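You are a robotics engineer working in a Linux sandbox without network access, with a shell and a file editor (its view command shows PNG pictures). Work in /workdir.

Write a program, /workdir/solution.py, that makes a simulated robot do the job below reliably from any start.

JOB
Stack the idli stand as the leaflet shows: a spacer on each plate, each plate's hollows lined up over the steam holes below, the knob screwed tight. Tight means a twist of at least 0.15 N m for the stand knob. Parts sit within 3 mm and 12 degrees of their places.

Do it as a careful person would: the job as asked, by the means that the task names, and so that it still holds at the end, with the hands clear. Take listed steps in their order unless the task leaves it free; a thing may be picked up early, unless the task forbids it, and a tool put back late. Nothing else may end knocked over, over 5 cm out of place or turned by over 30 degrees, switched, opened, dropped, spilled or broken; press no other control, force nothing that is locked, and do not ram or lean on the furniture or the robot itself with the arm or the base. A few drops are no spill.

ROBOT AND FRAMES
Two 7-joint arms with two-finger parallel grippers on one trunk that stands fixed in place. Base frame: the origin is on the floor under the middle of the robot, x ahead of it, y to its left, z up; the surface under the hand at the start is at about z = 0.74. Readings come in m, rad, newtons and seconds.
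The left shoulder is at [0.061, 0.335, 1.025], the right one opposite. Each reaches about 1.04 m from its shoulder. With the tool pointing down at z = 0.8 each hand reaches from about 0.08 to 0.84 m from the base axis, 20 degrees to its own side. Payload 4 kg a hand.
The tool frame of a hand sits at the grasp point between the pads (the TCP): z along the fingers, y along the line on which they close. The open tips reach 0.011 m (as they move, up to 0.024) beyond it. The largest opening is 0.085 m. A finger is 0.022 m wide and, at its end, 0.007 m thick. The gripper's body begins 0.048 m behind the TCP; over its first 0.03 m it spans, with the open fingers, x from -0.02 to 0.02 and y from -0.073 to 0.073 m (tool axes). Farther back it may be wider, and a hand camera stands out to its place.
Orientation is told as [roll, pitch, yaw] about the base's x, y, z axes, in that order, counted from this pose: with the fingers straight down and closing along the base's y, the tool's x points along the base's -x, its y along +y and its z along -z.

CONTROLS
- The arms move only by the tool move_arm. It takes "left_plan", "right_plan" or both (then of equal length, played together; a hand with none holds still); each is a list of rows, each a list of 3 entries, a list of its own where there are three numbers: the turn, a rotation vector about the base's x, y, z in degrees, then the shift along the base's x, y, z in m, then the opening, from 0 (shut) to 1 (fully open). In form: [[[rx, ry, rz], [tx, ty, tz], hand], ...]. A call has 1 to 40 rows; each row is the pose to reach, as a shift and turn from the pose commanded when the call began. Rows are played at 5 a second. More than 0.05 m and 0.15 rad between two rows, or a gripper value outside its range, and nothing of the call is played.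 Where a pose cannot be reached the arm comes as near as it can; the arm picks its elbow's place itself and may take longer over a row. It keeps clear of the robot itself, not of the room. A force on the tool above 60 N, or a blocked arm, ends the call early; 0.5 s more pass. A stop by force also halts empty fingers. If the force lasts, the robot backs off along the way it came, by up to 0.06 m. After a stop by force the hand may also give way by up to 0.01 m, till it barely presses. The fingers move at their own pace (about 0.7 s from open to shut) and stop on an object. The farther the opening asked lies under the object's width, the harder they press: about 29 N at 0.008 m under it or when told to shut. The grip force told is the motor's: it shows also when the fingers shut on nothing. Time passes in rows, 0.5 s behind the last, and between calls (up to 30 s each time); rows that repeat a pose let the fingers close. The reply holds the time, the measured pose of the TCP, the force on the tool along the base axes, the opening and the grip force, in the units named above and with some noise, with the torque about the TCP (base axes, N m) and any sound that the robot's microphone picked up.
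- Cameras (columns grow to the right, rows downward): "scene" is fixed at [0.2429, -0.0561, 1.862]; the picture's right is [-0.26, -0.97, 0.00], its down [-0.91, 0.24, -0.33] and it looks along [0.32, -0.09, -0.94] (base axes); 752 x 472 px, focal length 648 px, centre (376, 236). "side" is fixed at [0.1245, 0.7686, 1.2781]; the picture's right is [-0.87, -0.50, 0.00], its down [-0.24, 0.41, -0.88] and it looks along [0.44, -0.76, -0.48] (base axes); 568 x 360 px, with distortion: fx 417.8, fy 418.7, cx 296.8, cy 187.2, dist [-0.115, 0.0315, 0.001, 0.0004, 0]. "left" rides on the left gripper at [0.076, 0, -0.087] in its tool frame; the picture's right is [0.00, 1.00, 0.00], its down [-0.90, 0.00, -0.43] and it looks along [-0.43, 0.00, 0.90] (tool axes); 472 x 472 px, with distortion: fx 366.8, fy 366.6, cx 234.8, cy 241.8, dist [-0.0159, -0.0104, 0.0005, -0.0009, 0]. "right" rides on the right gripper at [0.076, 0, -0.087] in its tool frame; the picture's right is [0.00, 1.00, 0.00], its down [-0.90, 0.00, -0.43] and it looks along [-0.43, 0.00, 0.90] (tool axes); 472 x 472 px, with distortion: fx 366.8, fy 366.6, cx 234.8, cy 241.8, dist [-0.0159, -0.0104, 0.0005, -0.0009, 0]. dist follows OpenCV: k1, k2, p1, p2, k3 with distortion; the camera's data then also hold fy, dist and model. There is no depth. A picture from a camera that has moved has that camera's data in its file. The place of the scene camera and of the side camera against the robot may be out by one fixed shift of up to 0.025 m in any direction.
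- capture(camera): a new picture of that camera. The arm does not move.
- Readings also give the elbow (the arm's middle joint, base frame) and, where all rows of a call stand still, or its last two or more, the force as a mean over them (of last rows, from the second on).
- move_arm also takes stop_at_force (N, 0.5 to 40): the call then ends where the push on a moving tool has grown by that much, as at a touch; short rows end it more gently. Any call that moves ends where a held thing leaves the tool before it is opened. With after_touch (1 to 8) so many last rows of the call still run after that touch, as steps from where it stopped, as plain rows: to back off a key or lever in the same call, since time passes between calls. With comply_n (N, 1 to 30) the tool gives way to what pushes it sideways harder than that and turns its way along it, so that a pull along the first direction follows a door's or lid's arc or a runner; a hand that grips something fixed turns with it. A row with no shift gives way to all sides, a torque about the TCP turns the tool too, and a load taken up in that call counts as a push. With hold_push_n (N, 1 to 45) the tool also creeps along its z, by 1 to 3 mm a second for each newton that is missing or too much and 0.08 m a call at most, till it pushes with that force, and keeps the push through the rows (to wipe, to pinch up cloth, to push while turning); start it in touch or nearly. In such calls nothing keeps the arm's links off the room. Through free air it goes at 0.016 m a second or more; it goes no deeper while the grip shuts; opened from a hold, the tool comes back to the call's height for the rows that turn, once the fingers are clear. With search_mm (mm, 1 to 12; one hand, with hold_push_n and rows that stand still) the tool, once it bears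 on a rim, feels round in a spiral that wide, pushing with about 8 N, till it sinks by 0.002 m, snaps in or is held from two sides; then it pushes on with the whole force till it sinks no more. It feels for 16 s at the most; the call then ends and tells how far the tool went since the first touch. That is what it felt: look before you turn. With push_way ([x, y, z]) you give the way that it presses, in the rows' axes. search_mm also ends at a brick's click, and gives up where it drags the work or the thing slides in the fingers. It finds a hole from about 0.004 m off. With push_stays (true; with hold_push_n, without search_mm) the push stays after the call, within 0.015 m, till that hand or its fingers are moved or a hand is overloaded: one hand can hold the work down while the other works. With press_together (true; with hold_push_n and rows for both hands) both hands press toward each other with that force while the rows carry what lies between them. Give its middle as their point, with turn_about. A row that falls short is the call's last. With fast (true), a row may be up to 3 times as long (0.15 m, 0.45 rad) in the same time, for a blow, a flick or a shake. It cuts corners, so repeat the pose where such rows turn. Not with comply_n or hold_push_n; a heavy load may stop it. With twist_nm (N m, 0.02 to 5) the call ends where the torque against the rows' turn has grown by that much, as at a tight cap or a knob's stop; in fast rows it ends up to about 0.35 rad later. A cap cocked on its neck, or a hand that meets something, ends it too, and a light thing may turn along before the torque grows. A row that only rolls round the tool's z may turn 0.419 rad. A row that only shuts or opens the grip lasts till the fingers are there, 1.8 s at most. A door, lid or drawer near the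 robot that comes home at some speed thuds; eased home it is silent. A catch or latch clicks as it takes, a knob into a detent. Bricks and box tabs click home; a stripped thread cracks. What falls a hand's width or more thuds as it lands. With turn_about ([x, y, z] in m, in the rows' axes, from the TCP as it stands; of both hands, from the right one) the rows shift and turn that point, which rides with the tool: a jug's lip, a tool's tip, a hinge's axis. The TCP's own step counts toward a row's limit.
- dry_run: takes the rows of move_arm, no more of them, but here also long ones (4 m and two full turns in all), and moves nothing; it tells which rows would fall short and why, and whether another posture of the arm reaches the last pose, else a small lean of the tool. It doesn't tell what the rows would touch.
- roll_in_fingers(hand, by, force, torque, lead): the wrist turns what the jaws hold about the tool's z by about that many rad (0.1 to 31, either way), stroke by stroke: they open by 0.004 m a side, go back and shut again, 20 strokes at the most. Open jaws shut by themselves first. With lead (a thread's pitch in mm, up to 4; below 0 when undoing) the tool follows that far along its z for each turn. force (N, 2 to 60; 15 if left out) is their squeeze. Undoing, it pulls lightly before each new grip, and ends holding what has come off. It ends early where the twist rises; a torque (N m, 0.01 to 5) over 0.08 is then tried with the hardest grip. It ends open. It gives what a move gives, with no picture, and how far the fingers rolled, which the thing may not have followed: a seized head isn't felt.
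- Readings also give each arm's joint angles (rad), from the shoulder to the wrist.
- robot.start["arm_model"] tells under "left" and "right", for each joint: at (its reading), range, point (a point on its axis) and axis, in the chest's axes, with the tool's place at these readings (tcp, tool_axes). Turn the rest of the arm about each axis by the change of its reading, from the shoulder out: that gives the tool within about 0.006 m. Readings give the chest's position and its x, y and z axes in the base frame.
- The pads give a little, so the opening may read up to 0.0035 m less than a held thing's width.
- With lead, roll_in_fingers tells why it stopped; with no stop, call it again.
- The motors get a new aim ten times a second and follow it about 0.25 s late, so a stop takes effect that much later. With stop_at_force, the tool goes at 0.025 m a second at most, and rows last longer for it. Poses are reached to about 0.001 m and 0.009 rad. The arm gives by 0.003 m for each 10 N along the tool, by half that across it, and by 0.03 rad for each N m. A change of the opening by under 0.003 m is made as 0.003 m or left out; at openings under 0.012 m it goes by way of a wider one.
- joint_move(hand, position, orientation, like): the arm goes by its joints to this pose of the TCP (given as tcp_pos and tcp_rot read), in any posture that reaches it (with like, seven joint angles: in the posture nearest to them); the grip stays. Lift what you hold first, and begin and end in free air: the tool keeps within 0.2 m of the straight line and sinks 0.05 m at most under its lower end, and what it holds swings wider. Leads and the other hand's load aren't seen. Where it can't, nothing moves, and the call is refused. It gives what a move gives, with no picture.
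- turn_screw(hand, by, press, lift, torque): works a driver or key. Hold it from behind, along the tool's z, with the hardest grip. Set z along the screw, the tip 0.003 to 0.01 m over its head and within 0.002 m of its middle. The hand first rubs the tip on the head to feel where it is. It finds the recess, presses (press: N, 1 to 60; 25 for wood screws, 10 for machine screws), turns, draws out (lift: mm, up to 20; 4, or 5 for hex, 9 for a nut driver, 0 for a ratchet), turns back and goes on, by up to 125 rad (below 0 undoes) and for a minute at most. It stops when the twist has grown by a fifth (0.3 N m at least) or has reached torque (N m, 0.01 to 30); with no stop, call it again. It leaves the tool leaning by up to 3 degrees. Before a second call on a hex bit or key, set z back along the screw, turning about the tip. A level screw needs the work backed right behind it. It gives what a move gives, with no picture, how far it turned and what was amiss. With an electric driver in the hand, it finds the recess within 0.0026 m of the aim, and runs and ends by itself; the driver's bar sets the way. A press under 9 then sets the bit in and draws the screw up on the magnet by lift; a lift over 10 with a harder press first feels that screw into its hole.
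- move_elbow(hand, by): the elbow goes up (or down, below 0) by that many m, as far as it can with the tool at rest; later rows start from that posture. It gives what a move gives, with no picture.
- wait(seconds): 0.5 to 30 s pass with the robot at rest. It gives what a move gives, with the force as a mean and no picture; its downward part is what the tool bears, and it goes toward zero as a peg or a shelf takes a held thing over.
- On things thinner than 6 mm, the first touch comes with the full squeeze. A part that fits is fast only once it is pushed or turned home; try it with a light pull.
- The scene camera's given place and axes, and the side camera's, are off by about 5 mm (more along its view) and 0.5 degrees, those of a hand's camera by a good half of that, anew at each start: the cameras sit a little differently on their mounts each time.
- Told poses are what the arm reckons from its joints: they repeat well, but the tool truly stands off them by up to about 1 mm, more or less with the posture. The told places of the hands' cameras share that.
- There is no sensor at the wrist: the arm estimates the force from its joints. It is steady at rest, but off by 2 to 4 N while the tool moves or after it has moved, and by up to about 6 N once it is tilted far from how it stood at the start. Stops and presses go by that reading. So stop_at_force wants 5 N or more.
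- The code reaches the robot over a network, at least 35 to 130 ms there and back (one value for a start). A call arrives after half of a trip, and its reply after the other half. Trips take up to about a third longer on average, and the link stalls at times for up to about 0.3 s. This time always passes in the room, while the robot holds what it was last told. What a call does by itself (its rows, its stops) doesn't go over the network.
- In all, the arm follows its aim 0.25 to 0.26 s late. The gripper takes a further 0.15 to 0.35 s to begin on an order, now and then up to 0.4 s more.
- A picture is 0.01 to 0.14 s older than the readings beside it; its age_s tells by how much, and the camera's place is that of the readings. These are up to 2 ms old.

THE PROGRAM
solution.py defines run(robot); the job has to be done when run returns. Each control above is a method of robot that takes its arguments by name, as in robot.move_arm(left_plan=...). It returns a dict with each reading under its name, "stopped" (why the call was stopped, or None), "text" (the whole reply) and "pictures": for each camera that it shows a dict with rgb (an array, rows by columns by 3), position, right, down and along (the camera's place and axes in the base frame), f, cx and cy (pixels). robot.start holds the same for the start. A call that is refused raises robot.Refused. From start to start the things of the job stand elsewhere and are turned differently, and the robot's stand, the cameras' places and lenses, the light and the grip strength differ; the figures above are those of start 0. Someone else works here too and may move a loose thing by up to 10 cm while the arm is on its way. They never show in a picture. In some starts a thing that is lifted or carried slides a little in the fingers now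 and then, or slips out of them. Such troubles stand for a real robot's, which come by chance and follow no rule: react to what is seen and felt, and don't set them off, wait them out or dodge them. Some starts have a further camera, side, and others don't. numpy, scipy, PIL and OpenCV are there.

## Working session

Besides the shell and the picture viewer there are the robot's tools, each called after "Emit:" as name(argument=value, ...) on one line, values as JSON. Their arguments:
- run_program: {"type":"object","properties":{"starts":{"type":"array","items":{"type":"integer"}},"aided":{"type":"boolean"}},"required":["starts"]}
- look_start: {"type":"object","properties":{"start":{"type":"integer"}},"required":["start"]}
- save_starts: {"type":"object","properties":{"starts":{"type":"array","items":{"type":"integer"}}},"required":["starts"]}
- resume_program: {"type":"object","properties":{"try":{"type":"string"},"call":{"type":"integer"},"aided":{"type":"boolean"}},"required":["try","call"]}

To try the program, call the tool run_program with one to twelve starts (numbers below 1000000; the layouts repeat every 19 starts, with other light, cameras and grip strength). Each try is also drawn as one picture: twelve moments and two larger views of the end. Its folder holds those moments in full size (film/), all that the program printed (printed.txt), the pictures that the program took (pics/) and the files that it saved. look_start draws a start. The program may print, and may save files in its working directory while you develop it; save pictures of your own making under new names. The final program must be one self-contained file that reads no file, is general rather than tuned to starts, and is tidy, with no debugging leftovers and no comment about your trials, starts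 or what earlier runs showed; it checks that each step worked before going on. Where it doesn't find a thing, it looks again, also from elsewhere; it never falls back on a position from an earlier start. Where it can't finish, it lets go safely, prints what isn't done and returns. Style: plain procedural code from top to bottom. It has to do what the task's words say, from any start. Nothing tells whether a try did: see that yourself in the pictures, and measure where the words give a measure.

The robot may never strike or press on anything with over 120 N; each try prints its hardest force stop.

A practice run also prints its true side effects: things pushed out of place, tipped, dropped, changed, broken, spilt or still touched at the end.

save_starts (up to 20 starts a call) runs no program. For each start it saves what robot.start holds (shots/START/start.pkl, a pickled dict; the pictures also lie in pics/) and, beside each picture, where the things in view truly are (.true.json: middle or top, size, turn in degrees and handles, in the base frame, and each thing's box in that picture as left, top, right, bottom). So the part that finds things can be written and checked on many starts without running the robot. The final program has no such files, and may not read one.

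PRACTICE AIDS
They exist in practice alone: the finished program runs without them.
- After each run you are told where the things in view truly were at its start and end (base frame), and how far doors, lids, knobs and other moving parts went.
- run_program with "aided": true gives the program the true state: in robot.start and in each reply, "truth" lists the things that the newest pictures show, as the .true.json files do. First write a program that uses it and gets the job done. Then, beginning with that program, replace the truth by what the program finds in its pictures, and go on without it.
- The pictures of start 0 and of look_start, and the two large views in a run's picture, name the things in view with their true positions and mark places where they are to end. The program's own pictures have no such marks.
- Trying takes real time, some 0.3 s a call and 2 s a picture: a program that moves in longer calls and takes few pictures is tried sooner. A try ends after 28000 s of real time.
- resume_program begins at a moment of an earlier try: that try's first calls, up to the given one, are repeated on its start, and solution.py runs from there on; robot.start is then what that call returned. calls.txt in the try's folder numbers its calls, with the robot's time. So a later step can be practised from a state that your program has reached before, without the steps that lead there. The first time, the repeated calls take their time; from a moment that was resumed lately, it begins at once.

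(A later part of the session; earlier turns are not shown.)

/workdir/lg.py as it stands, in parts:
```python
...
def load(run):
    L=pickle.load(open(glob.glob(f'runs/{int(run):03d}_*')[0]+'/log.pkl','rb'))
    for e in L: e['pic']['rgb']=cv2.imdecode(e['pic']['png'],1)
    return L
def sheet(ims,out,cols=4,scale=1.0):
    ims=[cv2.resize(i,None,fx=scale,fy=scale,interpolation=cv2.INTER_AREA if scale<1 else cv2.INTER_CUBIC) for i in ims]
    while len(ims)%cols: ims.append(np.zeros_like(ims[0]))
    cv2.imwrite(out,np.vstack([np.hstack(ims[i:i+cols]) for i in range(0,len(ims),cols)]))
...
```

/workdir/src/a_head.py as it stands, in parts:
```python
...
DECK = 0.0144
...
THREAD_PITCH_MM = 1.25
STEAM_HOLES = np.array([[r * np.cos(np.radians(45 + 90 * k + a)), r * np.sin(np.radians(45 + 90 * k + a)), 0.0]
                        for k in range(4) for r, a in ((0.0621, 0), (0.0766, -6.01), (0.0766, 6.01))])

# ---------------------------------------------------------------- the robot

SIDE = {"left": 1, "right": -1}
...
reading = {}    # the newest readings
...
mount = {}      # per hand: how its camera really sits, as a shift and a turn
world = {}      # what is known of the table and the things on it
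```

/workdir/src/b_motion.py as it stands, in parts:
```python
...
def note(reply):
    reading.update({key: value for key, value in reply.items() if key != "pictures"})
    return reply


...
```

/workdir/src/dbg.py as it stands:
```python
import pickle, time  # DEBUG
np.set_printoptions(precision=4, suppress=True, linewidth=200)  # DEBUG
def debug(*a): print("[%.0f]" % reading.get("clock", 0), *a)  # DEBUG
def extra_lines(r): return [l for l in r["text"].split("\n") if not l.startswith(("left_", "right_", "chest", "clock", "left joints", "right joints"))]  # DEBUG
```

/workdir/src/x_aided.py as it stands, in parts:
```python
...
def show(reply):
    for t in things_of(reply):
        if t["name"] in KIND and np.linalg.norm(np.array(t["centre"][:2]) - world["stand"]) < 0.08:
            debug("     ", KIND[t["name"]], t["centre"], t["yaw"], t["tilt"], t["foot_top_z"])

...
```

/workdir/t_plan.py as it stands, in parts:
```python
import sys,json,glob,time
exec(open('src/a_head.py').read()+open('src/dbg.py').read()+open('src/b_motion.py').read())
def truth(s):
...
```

View /workdir/v/m.png

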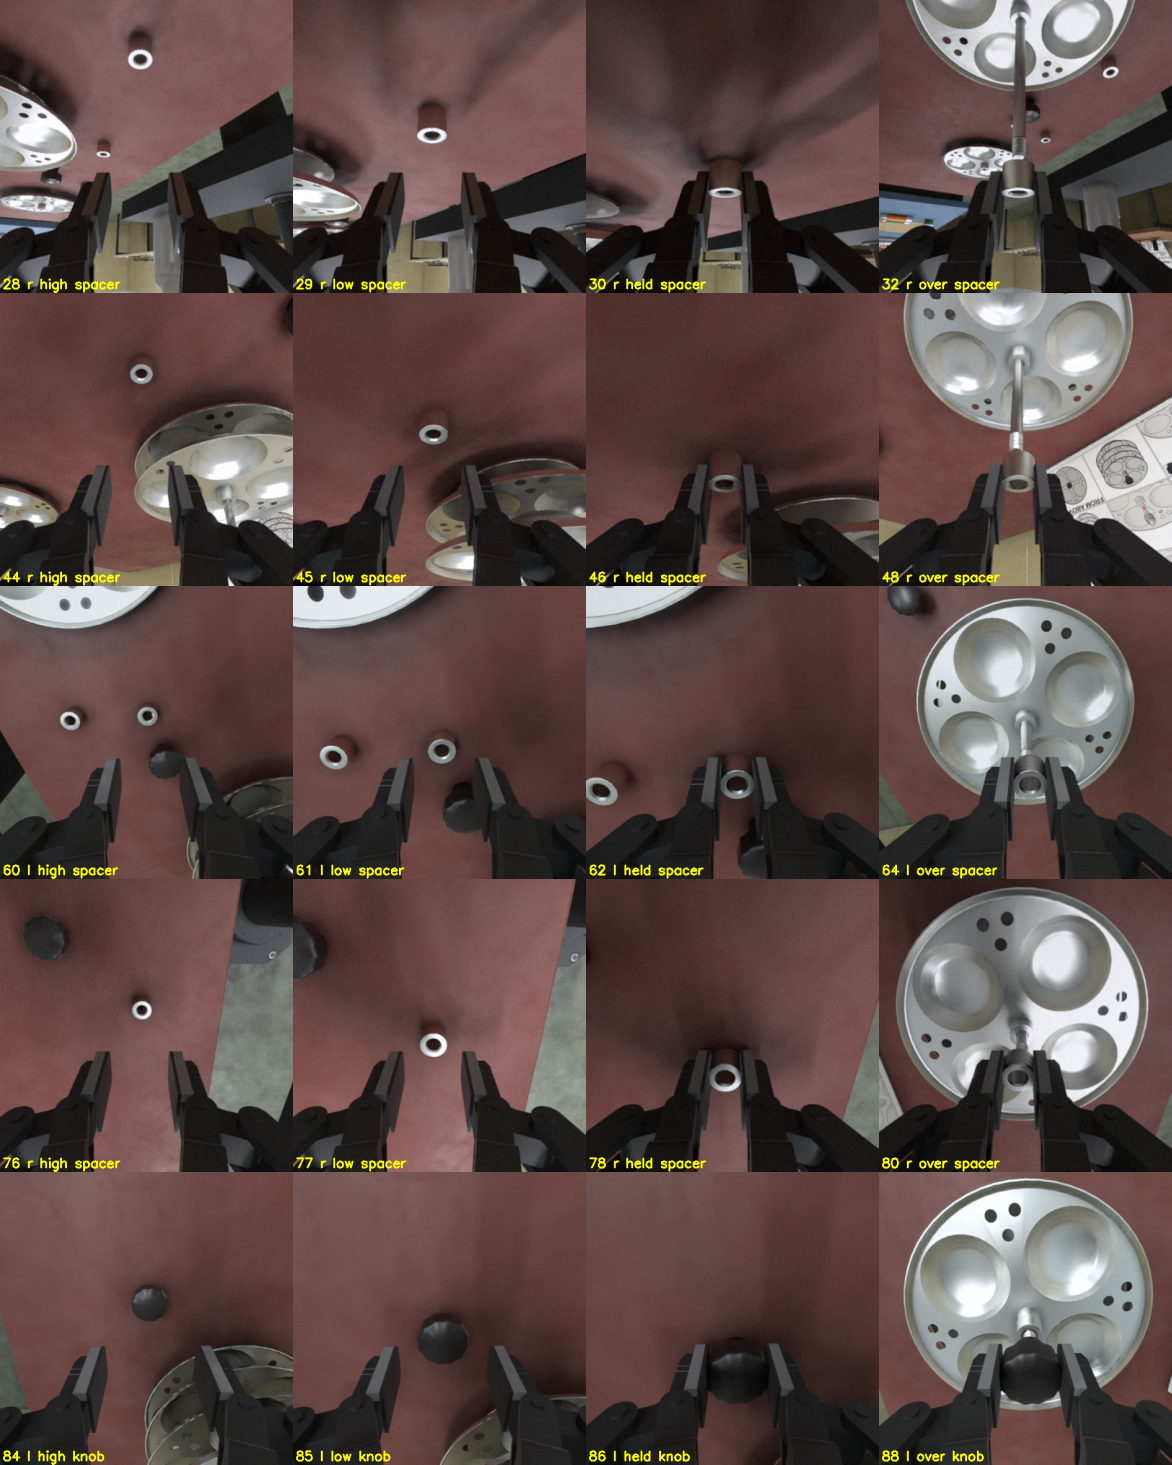

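```bash
cd /workdir && cat > src/c_seeing.py <<'E'

# ---------------------------------------------------------------- seeing

def look(robot, hand):
    picture = note(robot.capture(camera=hand))["pictures"][hand]
    record(hand, picture)  # DEBUG
    return view_of(hand, picture)


def view_of(hand, picture):
    axes = Rotation.from_matrix(np.array([picture["right"], picture["down"], picture["along"]]).T).as_matrix()
    return {"hand": hand, "rgb": cv2.GaussianBlur(picture["rgb"].astype(np.float32), (0, 0), 0.6),
            "position": np.array(picture["position"]), "axes": axes, "dist": picture.get("dist", np.zeros(5)),
            "focal": np.array([picture["f"], picture.get("fy", picture["f"])]),
            "centre": np.array([picture["cx"], picture["cy"]])}


def project(view, points, seat=None):
    """The pixels at which points of the base frame show."""
    seat = mount[view["hand"]] if seat is None else seat
    local = ((points - view["position"]) @ view["axes"] - seat[:3]) @ Rotation.from_rotvec(seat[3:]).as_matrix()
    x, y = np.moveaxis(np.clip(local[..., :2] / np.maximum(local[..., 2:], 1e-3), -1, 1), -1, 0)
    k1, k2, p1, p2, k3 = view["dist"]
    rr = x * x + y * y
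    radial = 1 + rr * (k1 + rr * (k2 + rr * k3))
    bent = [x * radial + 2 * p1 * x * y + p2 * (rr + 2 * x * x), y * radial + 2 * p2 * x * y + p1 * (rr + 2 * y * y)]
    return np.stack(bent, -1) * view["focal"] + view["centre"]


def level_points(spots, height):
    """Points at a height over the table, for spots written as x + iy."""
    return np.stack([spots.real, spots.imag, np.full(spots.shape, world["table"] + height)], -1)


def colours(view, spots, height):
    """The picture's colours at a table of spots; black outside the picture."""
    pixels = project(view, level_points(spots, height)).astype(np.float32)
    return cv2.remap(view["rgb"], pixels, None, cv2.INTER_LINEAR)


def square(middle, reach, step):
    line = np.arange(-round(reach / step), round(reach / step) + 1) * step
    return middle + line[None] + 1j * line[:, None]


def below(view):
    """The spot of the table about which the camera sees most."""
    ahead = view["axes"] @ [0, -0.3, 1]
    return complex(*(view["position"] + ahead * (view["position"][2] - world["table"]) / -ahead[2])[:2])


def chroma(rgb):
    return (rgb + 2) / (rgb + 2).sum(-1, keepdims=True) - 1 / 3


def tint(rgb):
    """About 1 where the colour is the table's, lit or shaded, and about 0 where it is grey."""
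    return chroma(rgb) @ world["colour"] / (world["colour"] @ world["colour"])


def disc(radius):
    return (np.abs(square(0, np.ceil(radius), 1)) <= radius).astype(np.uint8)


def peaks(score, least, apart):
    """Indices of the local maxima, best first."""
    rows, columns = np.nonzero((score == ndimage.maximum_filter(score, apart)) & (score > least))
    order = np.argsort(-score[rows, columns])[:12]
    return list(zip(rows[order], columns[order]))


def hole_shade(green, step):
    """How much darker each spot is than what lies a steam hole's width around it."""
    around = cv2.morphologyEx(green, cv2.MORPH_CLOSE, disc(0.0062 / step))
    return (around - green) / (around + 15)


def fit_holes(view, at, yaw, height):
    """Match a plate's steam holes near a guess.  Returns the plate as seen, or None."""
    spots = square(at, 0.092, 0.0005)
    shade = hole_shade(colours(view, spots, height)[..., 1], 0.0005)
    guesses = at + STEAM_HOLES * np.exp(1j * np.radians(yaw))
    found = {}
    for index, guess in enumerate(guesses):
        row, column = np.unravel_index(np.abs(spots - guess).argmin(), spots.shape)
        window = np.s_[row - 16:row + 17, column - 16:column + 17]
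        depth = np.median(shade[window][13:20, 13:20])
        labels = ndimage.label(shade[window] > 0.55 * depth)[0]
        inside = labels == labels[16, 16]
        if depth < 0.2 or not labels[16, 16]:
            continue
        weights = np.clip(shade[window] / depth / 0.6 - 0.4, 0, 1) * ndimage.binary_dilation(inside, iterations=2)
        middle = np.average(spots[window], weights=weights)
        widths = 4 * np.sqrt(np.linalg.eigvalsh(np.cov(spots[window][inside].real, spots[window][inside].imag, bias=True)) + 1e-12)
        if widths[0] > 0.0058 and widths[1] < 0.0095:
            found[index] = middle
    while len(found) >= 4 and len({index // 3 for index in found}) >= 2:
        model, seen = STEAM_HOLES[list(found)], np.array(list(found.values()))
        factor, middle = np.polyfit(model, seen, 1)
        misses = np.abs(middle + factor * model - seen)
        if misses.max() < 0.0007:
            range_ = view["position"][2] - world["table"] - height
            return {"kind": "plate", "at": np.mean(seen - model * factor / abs(factor)), "yaw": np.angle(factor, deg=True),
                    "rise": range_ * (1 - 1 / abs(factor)), "holes": model, "pixels": project(view, level_points(seen, height))}
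        del found[list(found)[misses.argmax()]]
    return None


def find_plates(view, height, near=None, reach=0.4):
    """The plates whose decks lie at that height, found by their pattern of steam holes."""
    step, border = 0.002, 40
    spots = square(below(view) if near is None else near, reach + border * step, step)
    shade = np.minimum(cv2.blur(hole_shade(colours(view, spots, height)[..., 1], step), (2, 2)), 0.4)
    size = len(spots) - 2 * border
    yaws = np.arange(0, 90, 2.5)
    scores = np.zeros((len(yaws), size, size), np.float32)
    for score, yaw in zip(scores, yaws):
        for hole in STEAM_HOLES * np.exp(1j * np.radians(yaw)) / step + border * (1 + 1j):
            row, column = round(hole.imag), round(hole.real)
            score += shade[row:row + size, column:column + size]
    scores -= np.median(scores, 0)
    plates = []
    for row, column in peaks(scores.max(0), 1.0, 41):
        plate = fit_holes(view, spots[row + border, column + border], yaws[scores[:, row, column].argmax()], height)
        plate = plate and fit_holes(view, plate["at"], plate["yaw"], height)
        if plate and abs(plate["rise"]) < 0.009 and all(abs(plate["at"] - other["at"]) > 0.1 for other in plates):
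            plates.append(plate)
    return plates


def fit_rim(view, at, kind):
    """Fit a circle to a round thing's outline.  Returns its middle, or None."""
    height, radius, channel, sign = OUTLINE[kind]
    rays = np.exp(2j * np.pi * np.arange(72) / 72)
    for reach in (0.0035, 0.0025, 0.0025):
        radii = radius + np.linspace(-reach, reach, 41)
        shades = colours(view, at + rays[:, None] * radii, height)[..., channel]
        falls = np.maximum(-sign * ndimage.gaussian_filter1d(shades, 2, order=1, mode="nearest"), 0) ** 4 + 1e-9
        edges = (falls * radii).sum(1) / falls.sum(1)
        terms = np.c_[rays.real, rays.imag, np.ones(len(rays))]
        fit = least_squares(lambda x: terms @ x - edges, [0, 0, radius], loss="cauchy", f_scale=0.0003)
        at += complex(*fit.x[:2])
    round_enough = np.mean(np.abs(fit.fun) < max(0.001, 0.07 * radius if kind == "knob" else 0)) > 0.7
    debug("rim", kind, np.round([at.real, at.imag, fit.x[2], np.median(np.abs(fit.fun))], 4)) if VERBOSE else 0  # DEBUG
    return at if round_enough and abs(fit.x[2] - radius) < 0.001 + 0.03 * radius else None


def find_round(view, kind, near=None, reach=0.4):
    """The middles of the spacers, knobs or bare bases that stand on the table."""
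    height, radius, channel, sign = OUTLINE[kind]
    step = 0.002 if kind == "base" else 0.001
    spots = square(below(view) if near is None else near, reach + radius + 0.012, step)
    rgb = colours(view, spots, height)
    seen = rgb.sum(-1) > 0

    def band(values, inner, outer):
        kernel = disc(outer / step).astype(np.float32)
        kernel *= np.abs(square(0, len(kernel) // 2, 1)) >= inner / step
        return cv2.filter2D(values.astype(np.float32), -1, kernel / kernel.sum())

    inside, outside = (radius - 0.0035 if kind == "spacer" else radius / 2, radius - 0.0005), (radius + 0.002, radius + 0.006)
    shade, table = np.log(rgb[..., channel] + 10), np.clip(tint(rgb) / 0.7, 0, 1) * seen
    contrast = sign * (band(shade, *inside) - band(shade, *outside))
    if kind == "spacer":
        contrast = np.minimum(contrast, band(shade, *inside) - band(shade, 0, 0.003))
    score = np.minimum(contrast, 1) + band(table, *outside) - band(table, *inside)
    score *= (contrast > 0.15) & (band(table, *outside) > 0.7) & (band(seen, *outside) > 0.99)
    middles = [fit_rim(view, spots[peak], kind) for peak in peaks(score, 0.5, round(2 * radius / step))]
    return [middle for middle in middles if middle is not None]


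def calibrate(hand, sightings):
    """Find how the camera sits on the hand from (view, plate) pairs of one plate.
    Returns the table's height as this hand measures it, or None if the views disagree."""
    first = sightings[0][1]

    def misses(x):
        rows = [x[:6] / [0.004, 0.004, 0.004, 0.008, 0.008, 0.008] * 0.3]
        for view, plate in sightings:
            quarters = np.round((plate["yaw"] - first["yaw"]) / 90)
            holes = complex(*x[6:8]) + plate["holes"] * np.exp(1j * (x[8] + quarters * np.pi / 2))
            rows.append((project(view, level_points(holes, DECK + x[9]), x[:6]) - plate["pixels"]).ravel())
        return np.concatenate(rows)

    guess = np.r_[mount[hand], first["at"].real, first["at"].imag, np.radians(first["yaw"]), 0]
    fit = least_squares(misses, guess, loss="soft_l1", f_scale=0.5, x_scale="jac")
    debug("calibrated", hand, fit.x[:3] * 1000, np.degrees(fit.x[3:6]), fit.x[6:], np.percentile(np.abs(fit.fun), [50, 90]))  # DEBUG
    if np.percentile(np.abs(fit.fun), 90) > 1.5:
        return None
    mount[hand] = fit.x[:6]
    return world["table"] + fit.x[9]

E
python - <<'E'
s=open('src/a_head.py').read()
i=s.index('STEAM_HOLES ='); j=s.index('# ---------------------------------------------------------------- the robot')
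s=s[:i]+'''STEAM_HOLES = np.array([radius * np.exp(1j * np.radians(45 + 90 * quarter + aside))
                        for quarter in range(4) for radius, aside in ((0.0621, 0), (0.0766, -6.01), (0.0766, 6.01))])
# The outline seen from above: its height and radius, the colour channel that shows it best,
# and whether the thing is brighter (1) or darker (-1) there than the table.
OUTLINE = {"spacer": (0.016, 0.0085, 1, 1), "knob": (0.024, 0.0155, 0, -1), "base": (0.003, 0.062, 1, 1)}

'''+s[j:]
open('src/a_head.py','w').write(s)
E
cat >> src/dbg.py <<'E'
VERBOSE = False  # DEBUG
LOG = []  # DEBUG
def record(hand, picture): LOG.append(dict(tag=" ".join(f.name for f in traceback.extract_stack()[-4:-2]), hand=hand, pic={**{k: v for k, v in picture.items() if k != "rgb"}, "png": cv2.imencode(".png", picture["rgb"])[1]}, truth=reading.get("truth"), stack=list(world.get("stack", [])), mount=dict(mount), table=world.get("table"), colour=world.get("colour"), reading={k: v for k, v in reading.items() if k not in ("text", "truth")}))  # DEBUG
E
sed -i 's/import pickle, time  # DEBUG/import pickle, time, traceback  # DEBUG/' src/dbg.py
cat > t_see.py <<'E'
import sys,time,lg
exec(open('src/a_head.py').read()+open('src/dbg.py').read()+open('src/b_motion.py').read()+open('src/c_seeing.py').read())
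KIND = {'idli plate': 'plate', 'plate spacer': 'spacer', 'stand knob': 'knob', 'idli stand base': 'base'}
def tr(e,kind):
    t=e['truth']; t=t['things'] if isinstance(t,dict) else t
    return [x for x in t if KIND.get(x['name'])==kind]
def errs(e,kind,at):
    T=tr(e,kind)
    if not T: return 'none'
    t=min(T,key=lambda t:abs(complex(*t['centre'][:2])-at)); d=(at-complex(*t['centre'][:2]))*1000
    return '(%.1f,%.1f)'%(d.real,d.imag)
if __name__=='__main__':
    L=lg.load(sys.argv[1]); world['table']=0.74
    for h in SIDE: mount[h]=np.zeros(6)
    V=[view_of(e['hand'],e['pic']) for e in L]
    world['colour']=np.median(np.concatenate([chroma(v['rgb'][:280:4,::4]).reshape(-1,3) for v in V[:8]]),0); print(world['colour'])
    for h in SIDE:
        S=[]
        for e,v in zip(L,V):
            if e['hand']==h and e['tag']=='calib':
                P=find_plates(v,DECK); c=v['position']+v['axes'][:,2]*(v['position'][2]-0.755)/-v['axes'][2,2]
                S.append((v,min(P,key=lambda p:abs(p['at']-complex(*c[:2])))))
        print(calibrate(h,S),[len(p['holes']) for v,p in S])
    for k,(e,v) in enumerate(zip(L,V)):
        t0=time.time(); out=''
        for p in find_plates(v,DECK): out+=' P%s n%d r%.1f'%(errs(e,'plate',p['at']),len(p['holes']),p['rise']*1000)
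        n=e['stack'].count('plate')
        if n:
            for p in find_plates(v,DECK+0.016+0.032*(n-1)): out+=' T%s n%d r%.1f'%(errs(e,'base',p['at']),len(p['holes']),p['rise']*1000)
        for kind in ('base','spacer','knob'):
            for a in find_round(v,kind): out+=' %s%s'%(kind[0].upper(),errs(e,kind,a))
        print(k,e['hand'][0],e['tag'],out,'%.1fs'%(time.time()-t0) if k<2 else '')
E
python t_see.py 7
```

```text
[ 0.0731 -0.0342 -0.0404]
[0] calibrated left [-3.4907  1.611   4.3797] [-0.1014  0.3218  0.1219] [0.447  0.3053 0.578  0.0005] [0.0822 0.2076]
0.7404643561313468 [12, 12, 12, 12]
[0] calibrated right [ 3.7484 -1.2457  2.4529] [-0.1886  0.235  -0.0243] [ 0.6253 -0.2621  1.5227 -0.0003] [0.0685 0.1902]
0.7397464972089057 [12, 12, 12, 12]
0 l survey  P(0.3,-0.6) n12 r0.2 0.9s
1 l survey  P(0.4,-0.5) n12 r0.7 P(0.1,0.0) n12 r-0.0 P(-83.8,-88.8) n4 r3.4 B(0.9,0.1) S(-0.2,0.1) S(0.1,0.7) S(0.7,-0.5) K(0.4,-2.7) 0.9s
2 l survey  P(0.2,0.0) n12 r0.0 P(-0.1,0.3) n9 r-0.8 B(0.8,0.5) S(-0.2,0.3) S(-0.1,0.7) S(0.8,0.1) S(0.5,0.4) K(0.7,0.3) 
3 l survey  P(1.1,-0.4) n12 r0.8 P(0.2,0.4) n6 r0.2 B(0.8,0.7) S(0.7,0.1) S(-0.4,0.2) S(-0.1,0.8) S(0.6,0.5) K(0.3,0.1) 
4 r survey  P(0.4,0.6) n12 r0.1 P(0.5,0.9) n12 r0.1 S(0.2,1.3) 
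5 r survey  P(0.3,0.2) n12 r-0.6 P(0.7,0.6) n12 r-0.5 B(0.4,1.4) S(0.4,0.6) S(0.4,0.5) K(4.9,-18.0) 
6 r survey  P(0.2,0.5) n12 r0.4 P(0.2,0.1) n12 r-1.7 B(0.4,0.8) S(0.5,0.4) S(0.5,-0.0) S(-0.1,0.9) S(-0.4,0.6) 
7 r survey  P(0.2,-0.3) n12 r-0.5 P(0.2,0.6) n12 r0.7 B(0.6,0.5) S(0.1,0.3) S(-0.1,-0.0) S(0.8,-0.3) K(0.3,-0.4) 
8 l calib  P(0.1,0.2) n12 r0.1 P(-83.8,-88.6) n4 r2.1 S(0.2,0.6) S(-0.2,0.0) K(0.8,-3.8) 
9 l calib  P(0.1,-0.1) n12 r0.5 P(0.9,-1.1) n8 r0.7 B(1.0,0.1) S(-0.0,0.4) S(-0.4,0.2) S(0.7,-0.4) K(1.7,-7.7) K(-1.2,38.6) 
10 l calib  P(-0.2,0.4) n12 r0.4 S(0.2,0.6) S(-0.2,0.1) 
11 l calib  P(-0.2,0.2) n12 r0.7 S(-0.2,-0.3) 
12 l base  P(-0.6,1.3) n6 r1.1 P(0.4,0.1) n5 r-0.3 B(0.2,1.1) S(-1.1,1.6) S(0.1,0.5) S(-1.7,1.3) S(-0.3,0.3) 
13 l base  P(0.7,2.4) n10 r2.7 P(0.9,0.1) n4 r0.5 B(0.7,1.2) S(0.2,0.2) S(-0.7,1.9) S(0.5,0.5) S(177.5,-84.1) K(-0.3,-1.3) 
14 r calib  P(0.3,-0.2) n12 r-0.2 P(0.3,0.0) n5 r-0.3 S(0.2,0.5) 
15 r calib  P(0.3,-0.3) n12 r0.1 B(0.2,1.0) B(64.5,165.1) S(0.2,0.2) K(5.5,-15.6) 
16 r calib  P(0.9,0.4) n12 r-0.4 P(0.6,-0.0) n12 r-0.7 S(1.3,0.5) K(129.1,-481.2) 
17 r calib  P(0.4,-0.1) n12 r-0.3 P(0.5,0.1) n4 r0.0 S(1.0,0.5) 
18 r base  P(0.6,-0.2) n6 r-1.4 B(1.1,0.9) S(0.9,0.4) S(1.5,0.4) S(1.1,1.1) K(0.8,0.4) 
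19 r base  P(0.2,0.1) n8 r-0.2 B(0.6,0.6) S(0.8,0.5) S(0.7,-0.3) S(0.0,0.6) S(-0.2,0.3) 
20 l high plate  P(-0.3,0.2) n8 r-0.0 B(0.5,1.7) S(0.4,1.2) K(-4.4,-4.7) 
21 l low plate  P(-0.3,-0.4) n10 r0.4 
22 l held plate  P(0.1,-0.5) n7 r0.4 
23 r watch plate  P(0.1,0.4) n12 r-1.1 B(0.3,1.1) S(0.2,0.6) S(0.1,0.3) S(-1.0,1.3) K(0.4,-21.4) 
24 l over plate  
25 l seat plate  
26 l back plate  P(0.2,0.2) n12 r-0.3 P(0.4,0.2) n9 r0.3 T(-0.1,-0.4) n8 r-0.1 S(0.2,0.1) S(0.3,1.0) 
27 l top plate  P(0.6,-0.7) n8 r0.5 T(0.2,-0.7) n12 r0.3 S(-0.4,0.7) S(0.4,-0.1) S(0.4,0.4) K(-0.6,-0.2) 
28 r high spacer  T(0.5,-0.4) n6 r0.5 S(0.7,-0.2) S(0.5,-0.6) K(2.7,-18.8) K(-34.9,77.0) 
29 r low spacer  S(0.8,-0.0) 
30 r held spacer  S(1.4,-1.4) 
31 l watch spacer  P(0.7,-0.0) n7 r0.1 T(0.3,-0.3) n12 r-0.2 B(-111.8,-317.7) S(-0.4,0.7) S(-0.3,1.2) S(0.4,0.5) 
32 r over spacer  P(-0.4,0.8) n6 r-0.3 T(0.4,-0.7) n6 r-0.3 S(1.0,-0.7) S(0.0,-0.3) 
33 r seat spacer  T(0.5,-0.8) n10 r-0.1 K(78.3,280.7) 
34 r back spacer  P(-0.4,1.0) n6 r0.1 T(0.4,-0.7) n8 r-0.3 S(0.9,-0.9) S(-0.0,-0.4) S(0.2,0.6) 
35 r top spacer  P(-0.1,1.2) n8 r1.0 T(0.6,-0.5) n11 r-0.3 S(1.0,-0.4) S(0.3,0.6) S(0.1,0.1) 
36 r high plate  P(0.3,-0.5) n9 r-0.2 S(0.2,-0.3) 
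37 r low plate  P(0.4,-0.2) n9 r0.2 T(-0.2,1.7) n4 r0.4 
38 r held plate  P(0.5,-0.4) n8 r0.2 
39 l watch plate  T(0.2,-0.2) n12 r-0.1 S(-0.4,1.2) S(-0.5,0.6) S(0.4,0.5) 
40 r over plate  
41 r seat plate  K(-31.0,91.2) K(-3.2,87.7) 
42 r back plate  P(-0.2,1.1) n9 r0.9 T(0.8,-0.1) n10 r-0.2 S(0.8,-0.8) S(-0.1,0.2) S(-0.4,-0.2) K(56.3,348.7) K(57.5,310.8) 
43 r top plate  T(0.8,0.1) n11 r0.1 S(0.6,-0.5) S(-0.3,0.8) S(-0.3,0.6) 
44 r high spacer  S(0.0,0.2) 
45 r low spacer  S(-0.0,0.0) 
46 r held spacer  
47 l watch spacer  T(0.4,0.4) n9 r-0.6 S(-0.5,0.7) S(-0.4,1.2) K(0.1,-0.0) 
48 r over spacer  T(0.5,0.2) n8 r-0.4 
49 r seat spacer  T(0.4,0.1) n9 r-0.4 
50 r back spacer  T(0.5,0.4) n11 r-0.6 
51 r top spacer  T(0.7,0.4) n12 r-0.4 K(0.4,0.1) 
52 r high plate  P(0.9,0.3) n9 r-0.0 
53 r low plate  P(0.8,0.1) n9 r-0.2 
54 r held plate  P(0.7,-0.2) n8 r-0.2 
55 l watch plate  T(0.7,0.5) n7 r-0.7 S(-0.5,0.7) S(-0.3,1.2) 
56 r over plate  
57 r seat plate  
58 r back plate  P(0.1,0.4) n9 r-0.0 T(0.5,-0.3) n10 r-0.5 S(0.3,-0.5) S(-0.1,0.8) 
59 r top plate  P(0.0,0.9) n12 r0.4 T(0.2,-0.0) n10 r-0.2 S(0.0,0.5) S(-0.1,-0.0) 
60 l high spacer  S(-0.5,0.4) S(-0.1,0.9) K(-0.1,-2.3) 
61 l low spacer  S(-1.0,0.1) S(-0.3,0.6) 
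62 l held spacer  
63 r watch spacer  T(-0.1,0.9) n9 r1.0 S(-1.1,1.5) 
64 l over spacer  T(-0.0,0.1) n7 r0.5 
65 l seat spacer  T(-0.1,0.1) n7 r0.3 
66 l back spacer  T(-0.2,-0.1) n10 r0.3 
67 l top spacer  T(0.0,0.1) n11 r-0.1 K(-0.2,0.3) 
68 l high plate  P(-0.1,0.2) n11 r0.5 
69 l low plate  P(-0.1,0.1) n9 r0.6 
70 l held plate  P(-0.4,-0.2) n7 r0.9 
71 r watch plate  T(-0.3,0.8) n7 r1.0 S(-1.0,1.6) 
72 l over plate  
73 l seat plate  
74 l back plate  T(0.2,-0.5) n11 r0.6 
75 l top plate  T(0.5,-0.3) n12 r0.1 K(-0.3,0.1) 
76 r high spacer  S(0.2,-0.4) K(1.7,-0.5) 
77 r low spacer  S(0.1,-0.5) 
78 r held spacer  S(1.2,-0.2) 
79 l watch spacer  T(0.5,-1.1) n11 r0.8 
80 r over spacer  T(0.8,-0.7) n7 r-0.1 
81 r seat spacer  T(0.7,-0.7) n7 r-0.1 
82 r back spacer  T(0.8,-0.6) n9 r-0.1 K(-71.8,265.7) 
83 r top spacer  T(0.8,-0.4) n11 r0.2 
84 l high knob  K(0.3,-0.9) 
85 l low knob  K(0.3,-2.3) 
86 l held knob  
87 r watch knob  T(0.9,0.6) n6 r1.2 S(12.1,-71.0) 
88 l over knob  T(0.4,-0.2) n9 r0.6 
89 l knob on  T(0.4,-0.5) n10 r0.9 
90 l knob roll  T(-0.5,-0.3) n5 r0.6 
91 l knob roll  T(0.2,0.2) n6 r0.7 
92 l knob roll  T(-0.2,0.3) n11 r0.6 
93 l knob roll  T(0.4,0.7) n6 r0.2 
```

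```bash
cd /workdir && cat > t_knob.py <<'E'
exec(open('t_see.py').read().split("if __name__")[0])
L=lg.load(7); world['table']=0.74; world['colour']=np.array([ 0.0731,-0.0342,-0.0404])
mount['left']=np.r_[np.array([-3.4907,1.611,4.3797])/1000,np.radians([-0.1014,0.3218,0.1219])]; mount['right']=np.r_[np.array([3.7484,-1.2457,2.4529])/1000,np.radians([-0.1886,0.235,-0.0243])]
ims=[];ims2=[]
for k in (3,7,5,60,84,85):
    v=view_of(L[k]['hand'],L[k]['pic']); sp=square(0.464+0.083j,0.035,0.0003); c=colours(v,sp,0.024)
    a=np.clip(c*1.8,0,255).astype(np.uint8)[:,:,::-1].copy(); b=cv2.cvtColor(np.clip(tint(c)*170,0,255).astype(np.uint8),cv2.COLOR_GRAY2BGR)
    for x in (a,b): cv2.circle(x,(len(sp)//2,)*2,int(0.016/0.0003),(0,255,0),1)
    ims.append(a); ims2.append(b)
lg.sheet(ims+ims2,'v/m.png',6)
a=cv2.imread('runs/002_start3/knob.png'); m=cv2.imread('v/m.png'); cv2.imwrite('v/m.png',np.vstack([m,cv2.resize(np.clip(a[140:340,36:436]*1.8,0,255).astype(np.uint8),(m.shape[1],m.shape[1]//2))[150:550]]))
E
python t_knob.py
```

```text
(no output)
```

View /workdir/v/m.png

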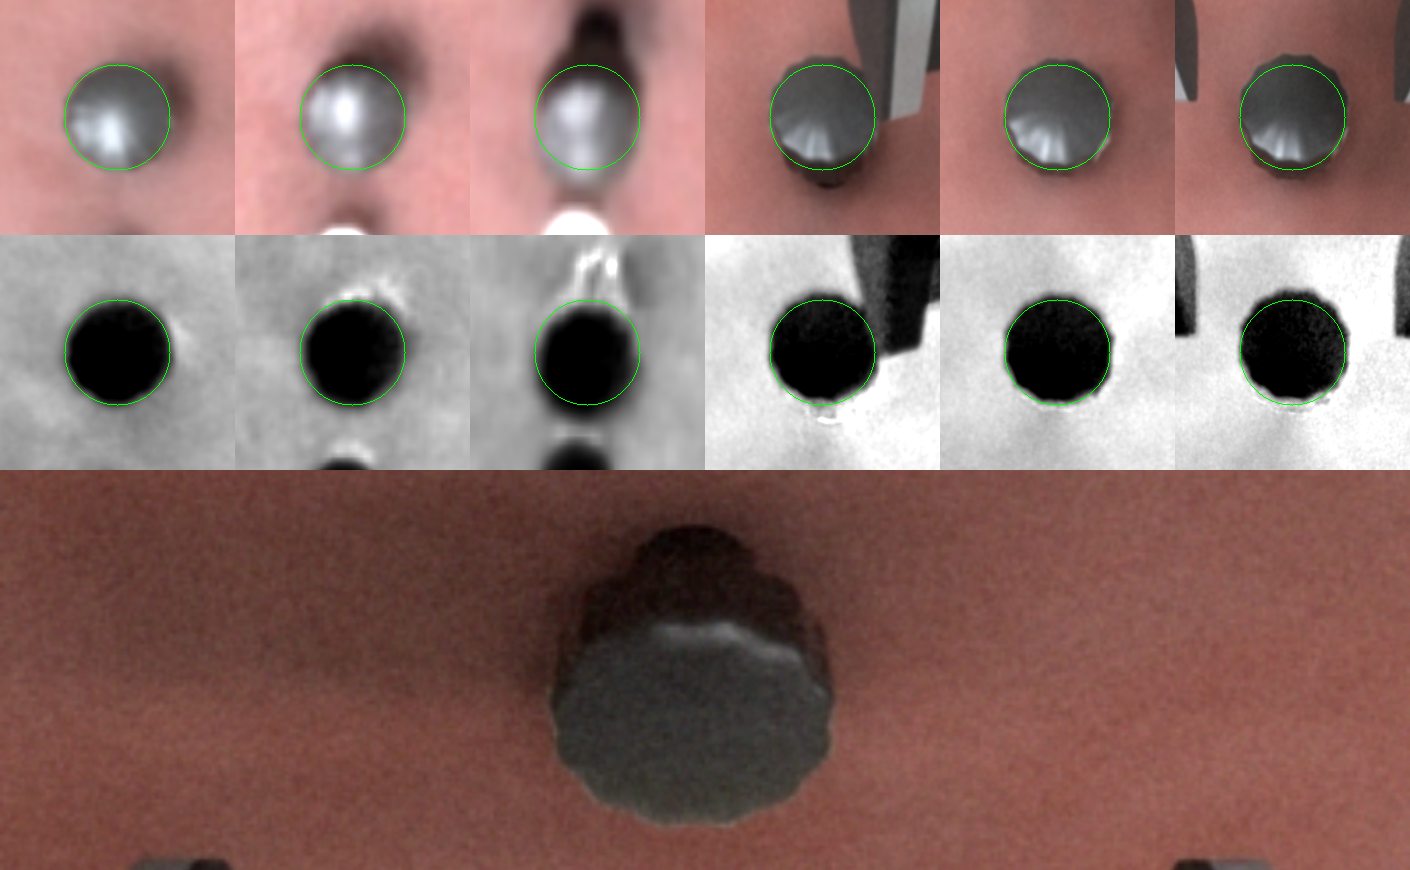

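```bash
cd /workdir && python - <<'E'
s=open('src/a_head.py').read()
i=s.index('# The outline seen'); j=s.index('# ---------------------------------------------------------------- the robot')
s=s[:i]+'''# Height and radius of the outline that a round thing shows from above.
OUTLINE = {"spacer": (0.016, 0.0085), "knob": (0.0285, 0.0152), "base": (0.003, 0.062)}

'''+s[j:]
open('src/a_head.py','w').write(s)
s=open('src/c_seeing.py').read()
i=s.index('def fit_rim'); j=s.index('def calibrate')
s=s[:i]+'''def standing_out(rgb, kind):
    """Grows from the table's look toward the thing's: steel is lighter, the knob is greyer."""
    return 1 - np.clip(tint(rgb), 0, 1) if kind == "knob" else np.log(rgb[..., 1] + 30)


def fit_rim(view, at, kind):
    """Fit a circle to a round thing's outline.  Returns its middle, or None."""
    height, radius = OUTLINE[kind]
    rays = np.exp(2j * np.pi * np.arange(72) / 72)
    terms = np.c_[rays.real, rays.imag, np.ones(len(rays))]
    for reach in (0.0035, 0.0025, 0.0025):
        radii = radius + np.linspace(-reach, reach, 41)
        values = standing_out(colours(view, at + rays[:, None] * radii, height), kind)
        falls = np.maximum(-ndimage.gaussian_filter1d(values, 2, order=1, mode="nearest"), 0) ** 4 + 1e-14
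        edges = (falls * radii).sum(1) / falls.sum(1)
        fit = least_squares(lambda x: terms @ x - edges, [0, 0, radius], loss="cauchy", f_scale=0.0003)
        at += complex(*fit.x[:2])
    sharp = values[:, :12].max(1) - values[:, -6:].mean(1) > 0.15
    debug("rim", kind, np.round([at.real, at.imag, fit.x[2], np.mean(sharp), np.median(np.abs(fit.fun))], 4)) if VERBOSE else 0  # DEBUG
    whole = np.mean(sharp & (np.abs(fit.fun) < 0.001)) > 0.7
    return at if whole and abs(fit.x[2] - radius) < 0.0012 + 0.015 * radius else None


def find_round(view, kind, near=None, reach=0.4):
    """The spacers, knobs or bare bases that stand on the table."""
    height, radius = OUTLINE[kind]
    step = 0.002 if kind == "base" else 0.001
    spots = square(below(view) if near is None else near, reach + radius + 0.012, step)
    rgb = colours(view, spots, height)

    def band(values, inner, outer):
        kernel = disc(outer / step).astype(np.float32)
        kernel *= np.abs(square(0, len(kernel) // 2, 1)) >= inner / step
        return cv2.filter2D(values.astype(np.float32), -1, kernel / kernel.sum())

    inside = (0.005 if kind == "spacer" else 0, radius - 0.0005)
    outside = (radius + 0.002, radius + 0.006)
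    values, table = standing_out(rgb, kind), np.clip(tint(rgb) / 0.7, 0, 1)
    contrast = band(values, *inside) - band(values, *outside)
    if kind == "spacer":
        contrast = np.minimum(contrast, band(values, *inside) - band(values, 0, 0.003))
    score = contrast + band(table, *outside) - band(table, *inside)
    score *= (contrast > 0.12) & (band(table, *outside) > 0.7) & (band(rgb[..., 0] > 0, *outside) > 0.99)
    score *= slant(view, spots) < (1.9 if kind == "spacer" else 1.2)
    middles = [fit_rim(view, spots[peak], kind) for peak in peaks(score, 0.6, round(2 * radius / step))]
    return [{"kind": kind, "at": at, "yaw": 0.0} for at in middles if at is not None]


'''+s[j:]
s=s.replace('''def chroma(rgb):''','''def slant(view, spots):
    """How obliquely the camera sees these spots: the tangent of the angle from the vertical."""
    return np.abs(spots - complex(*view["position"][:2])) / (view["position"][2] - world["table"])


def chroma(rgb):''')
s=s.replace("while len(found) >= 4 and len({index // 3 for index in found}) >= 2:","while len(found) >= 5:")
open('src/c_seeing.py','w').write(s)
s=open('t_see.py').read()
s=s.replace("errs(e,kind,a))","errs(e,kind,a['at']))")
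s=s.replace("""        print(k,e['hand'][0],e['tag'],out,'%.1fs'%(time.time()-t0) if k<2 else '')""","""        import re
        if len(sys.argv)>2: out=' '.join(w for w in re.findall(r'[A-Z]\\([^)]*\\)',out) if w[0] in sys.argv[2] or max(abs(np.array(eval(w[1:]))))>2)
        if out: print(k,e['hand'][0],e['tag'],out)""")
open('t_see.py','w').write(s)
E
python t_see.py 7 KB
```

```text
[ 0.0731 -0.0342 -0.0404]
[0] calibrated left [-3.4907  1.611   4.3797] [-0.1014  0.3218  0.1219] [0.447  0.3053 0.578  0.0005] [0.0822 0.2076]
0.7404643561313468 [12, 12, 12, 12]
[0] calibrated right [ 3.7484 -1.2457  2.4529] [-0.1886  0.235  -0.0243] [ 0.6253 -0.2621  1.5227 -0.0003] [0.0685 0.1902]
0.7397464972089057 [12, 12, 12, 12]
1 l survey B(0.9,0.2) K(1.1,2.7)
2 l survey B(0.8,0.6) K(1.4,1.8)
3 l survey B(0.8,0.8) K(1.3,0.4)
5 r survey B(0.4,1.4)
6 r survey B(0.4,0.8) K(0.5,-2.1)
7 r survey B(0.6,0.5) K(0.9,-1.8)
8 l calib K(0.9,1.5)
12 l base B(0.1,1.2) K(1.0,-0.0)
13 l base P(0.7,2.4) B(0.7,1.3) K(-0.2,-0.4)
18 r base B(1.1,0.9) K(2.4,-0.0)
19 r base B(0.6,0.6) K(1.8,-1.4)
23 r watch plate B(0.2,1.1)
27 l top plate K(1.3,0.3)
31 l watch spacer K(0.9,2.6)
35 r top spacer K(2.8,-1.8)
39 l watch plate K(0.4,2.6)
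42 r back plate K(1.3,-2.3)
43 r top plate K(0.3,-2.3)
47 l watch spacer K(0.7,2.6)
51 r top spacer K(-0.2,-0.4)
55 l watch plate K(0.7,2.5)
60 l high spacer K(0.7,1.3)
66 l back spacer K(1.0,-0.8)
67 l top spacer K(1.0,0.3)
75 l top plate K(1.2,0.5)
76 r high spacer K(0.3,-0.6)
79 l watch spacer K(1.1,2.1)
84 l high knob K(0.2,0.7)
85 l low knob K(0.4,0.4)
```

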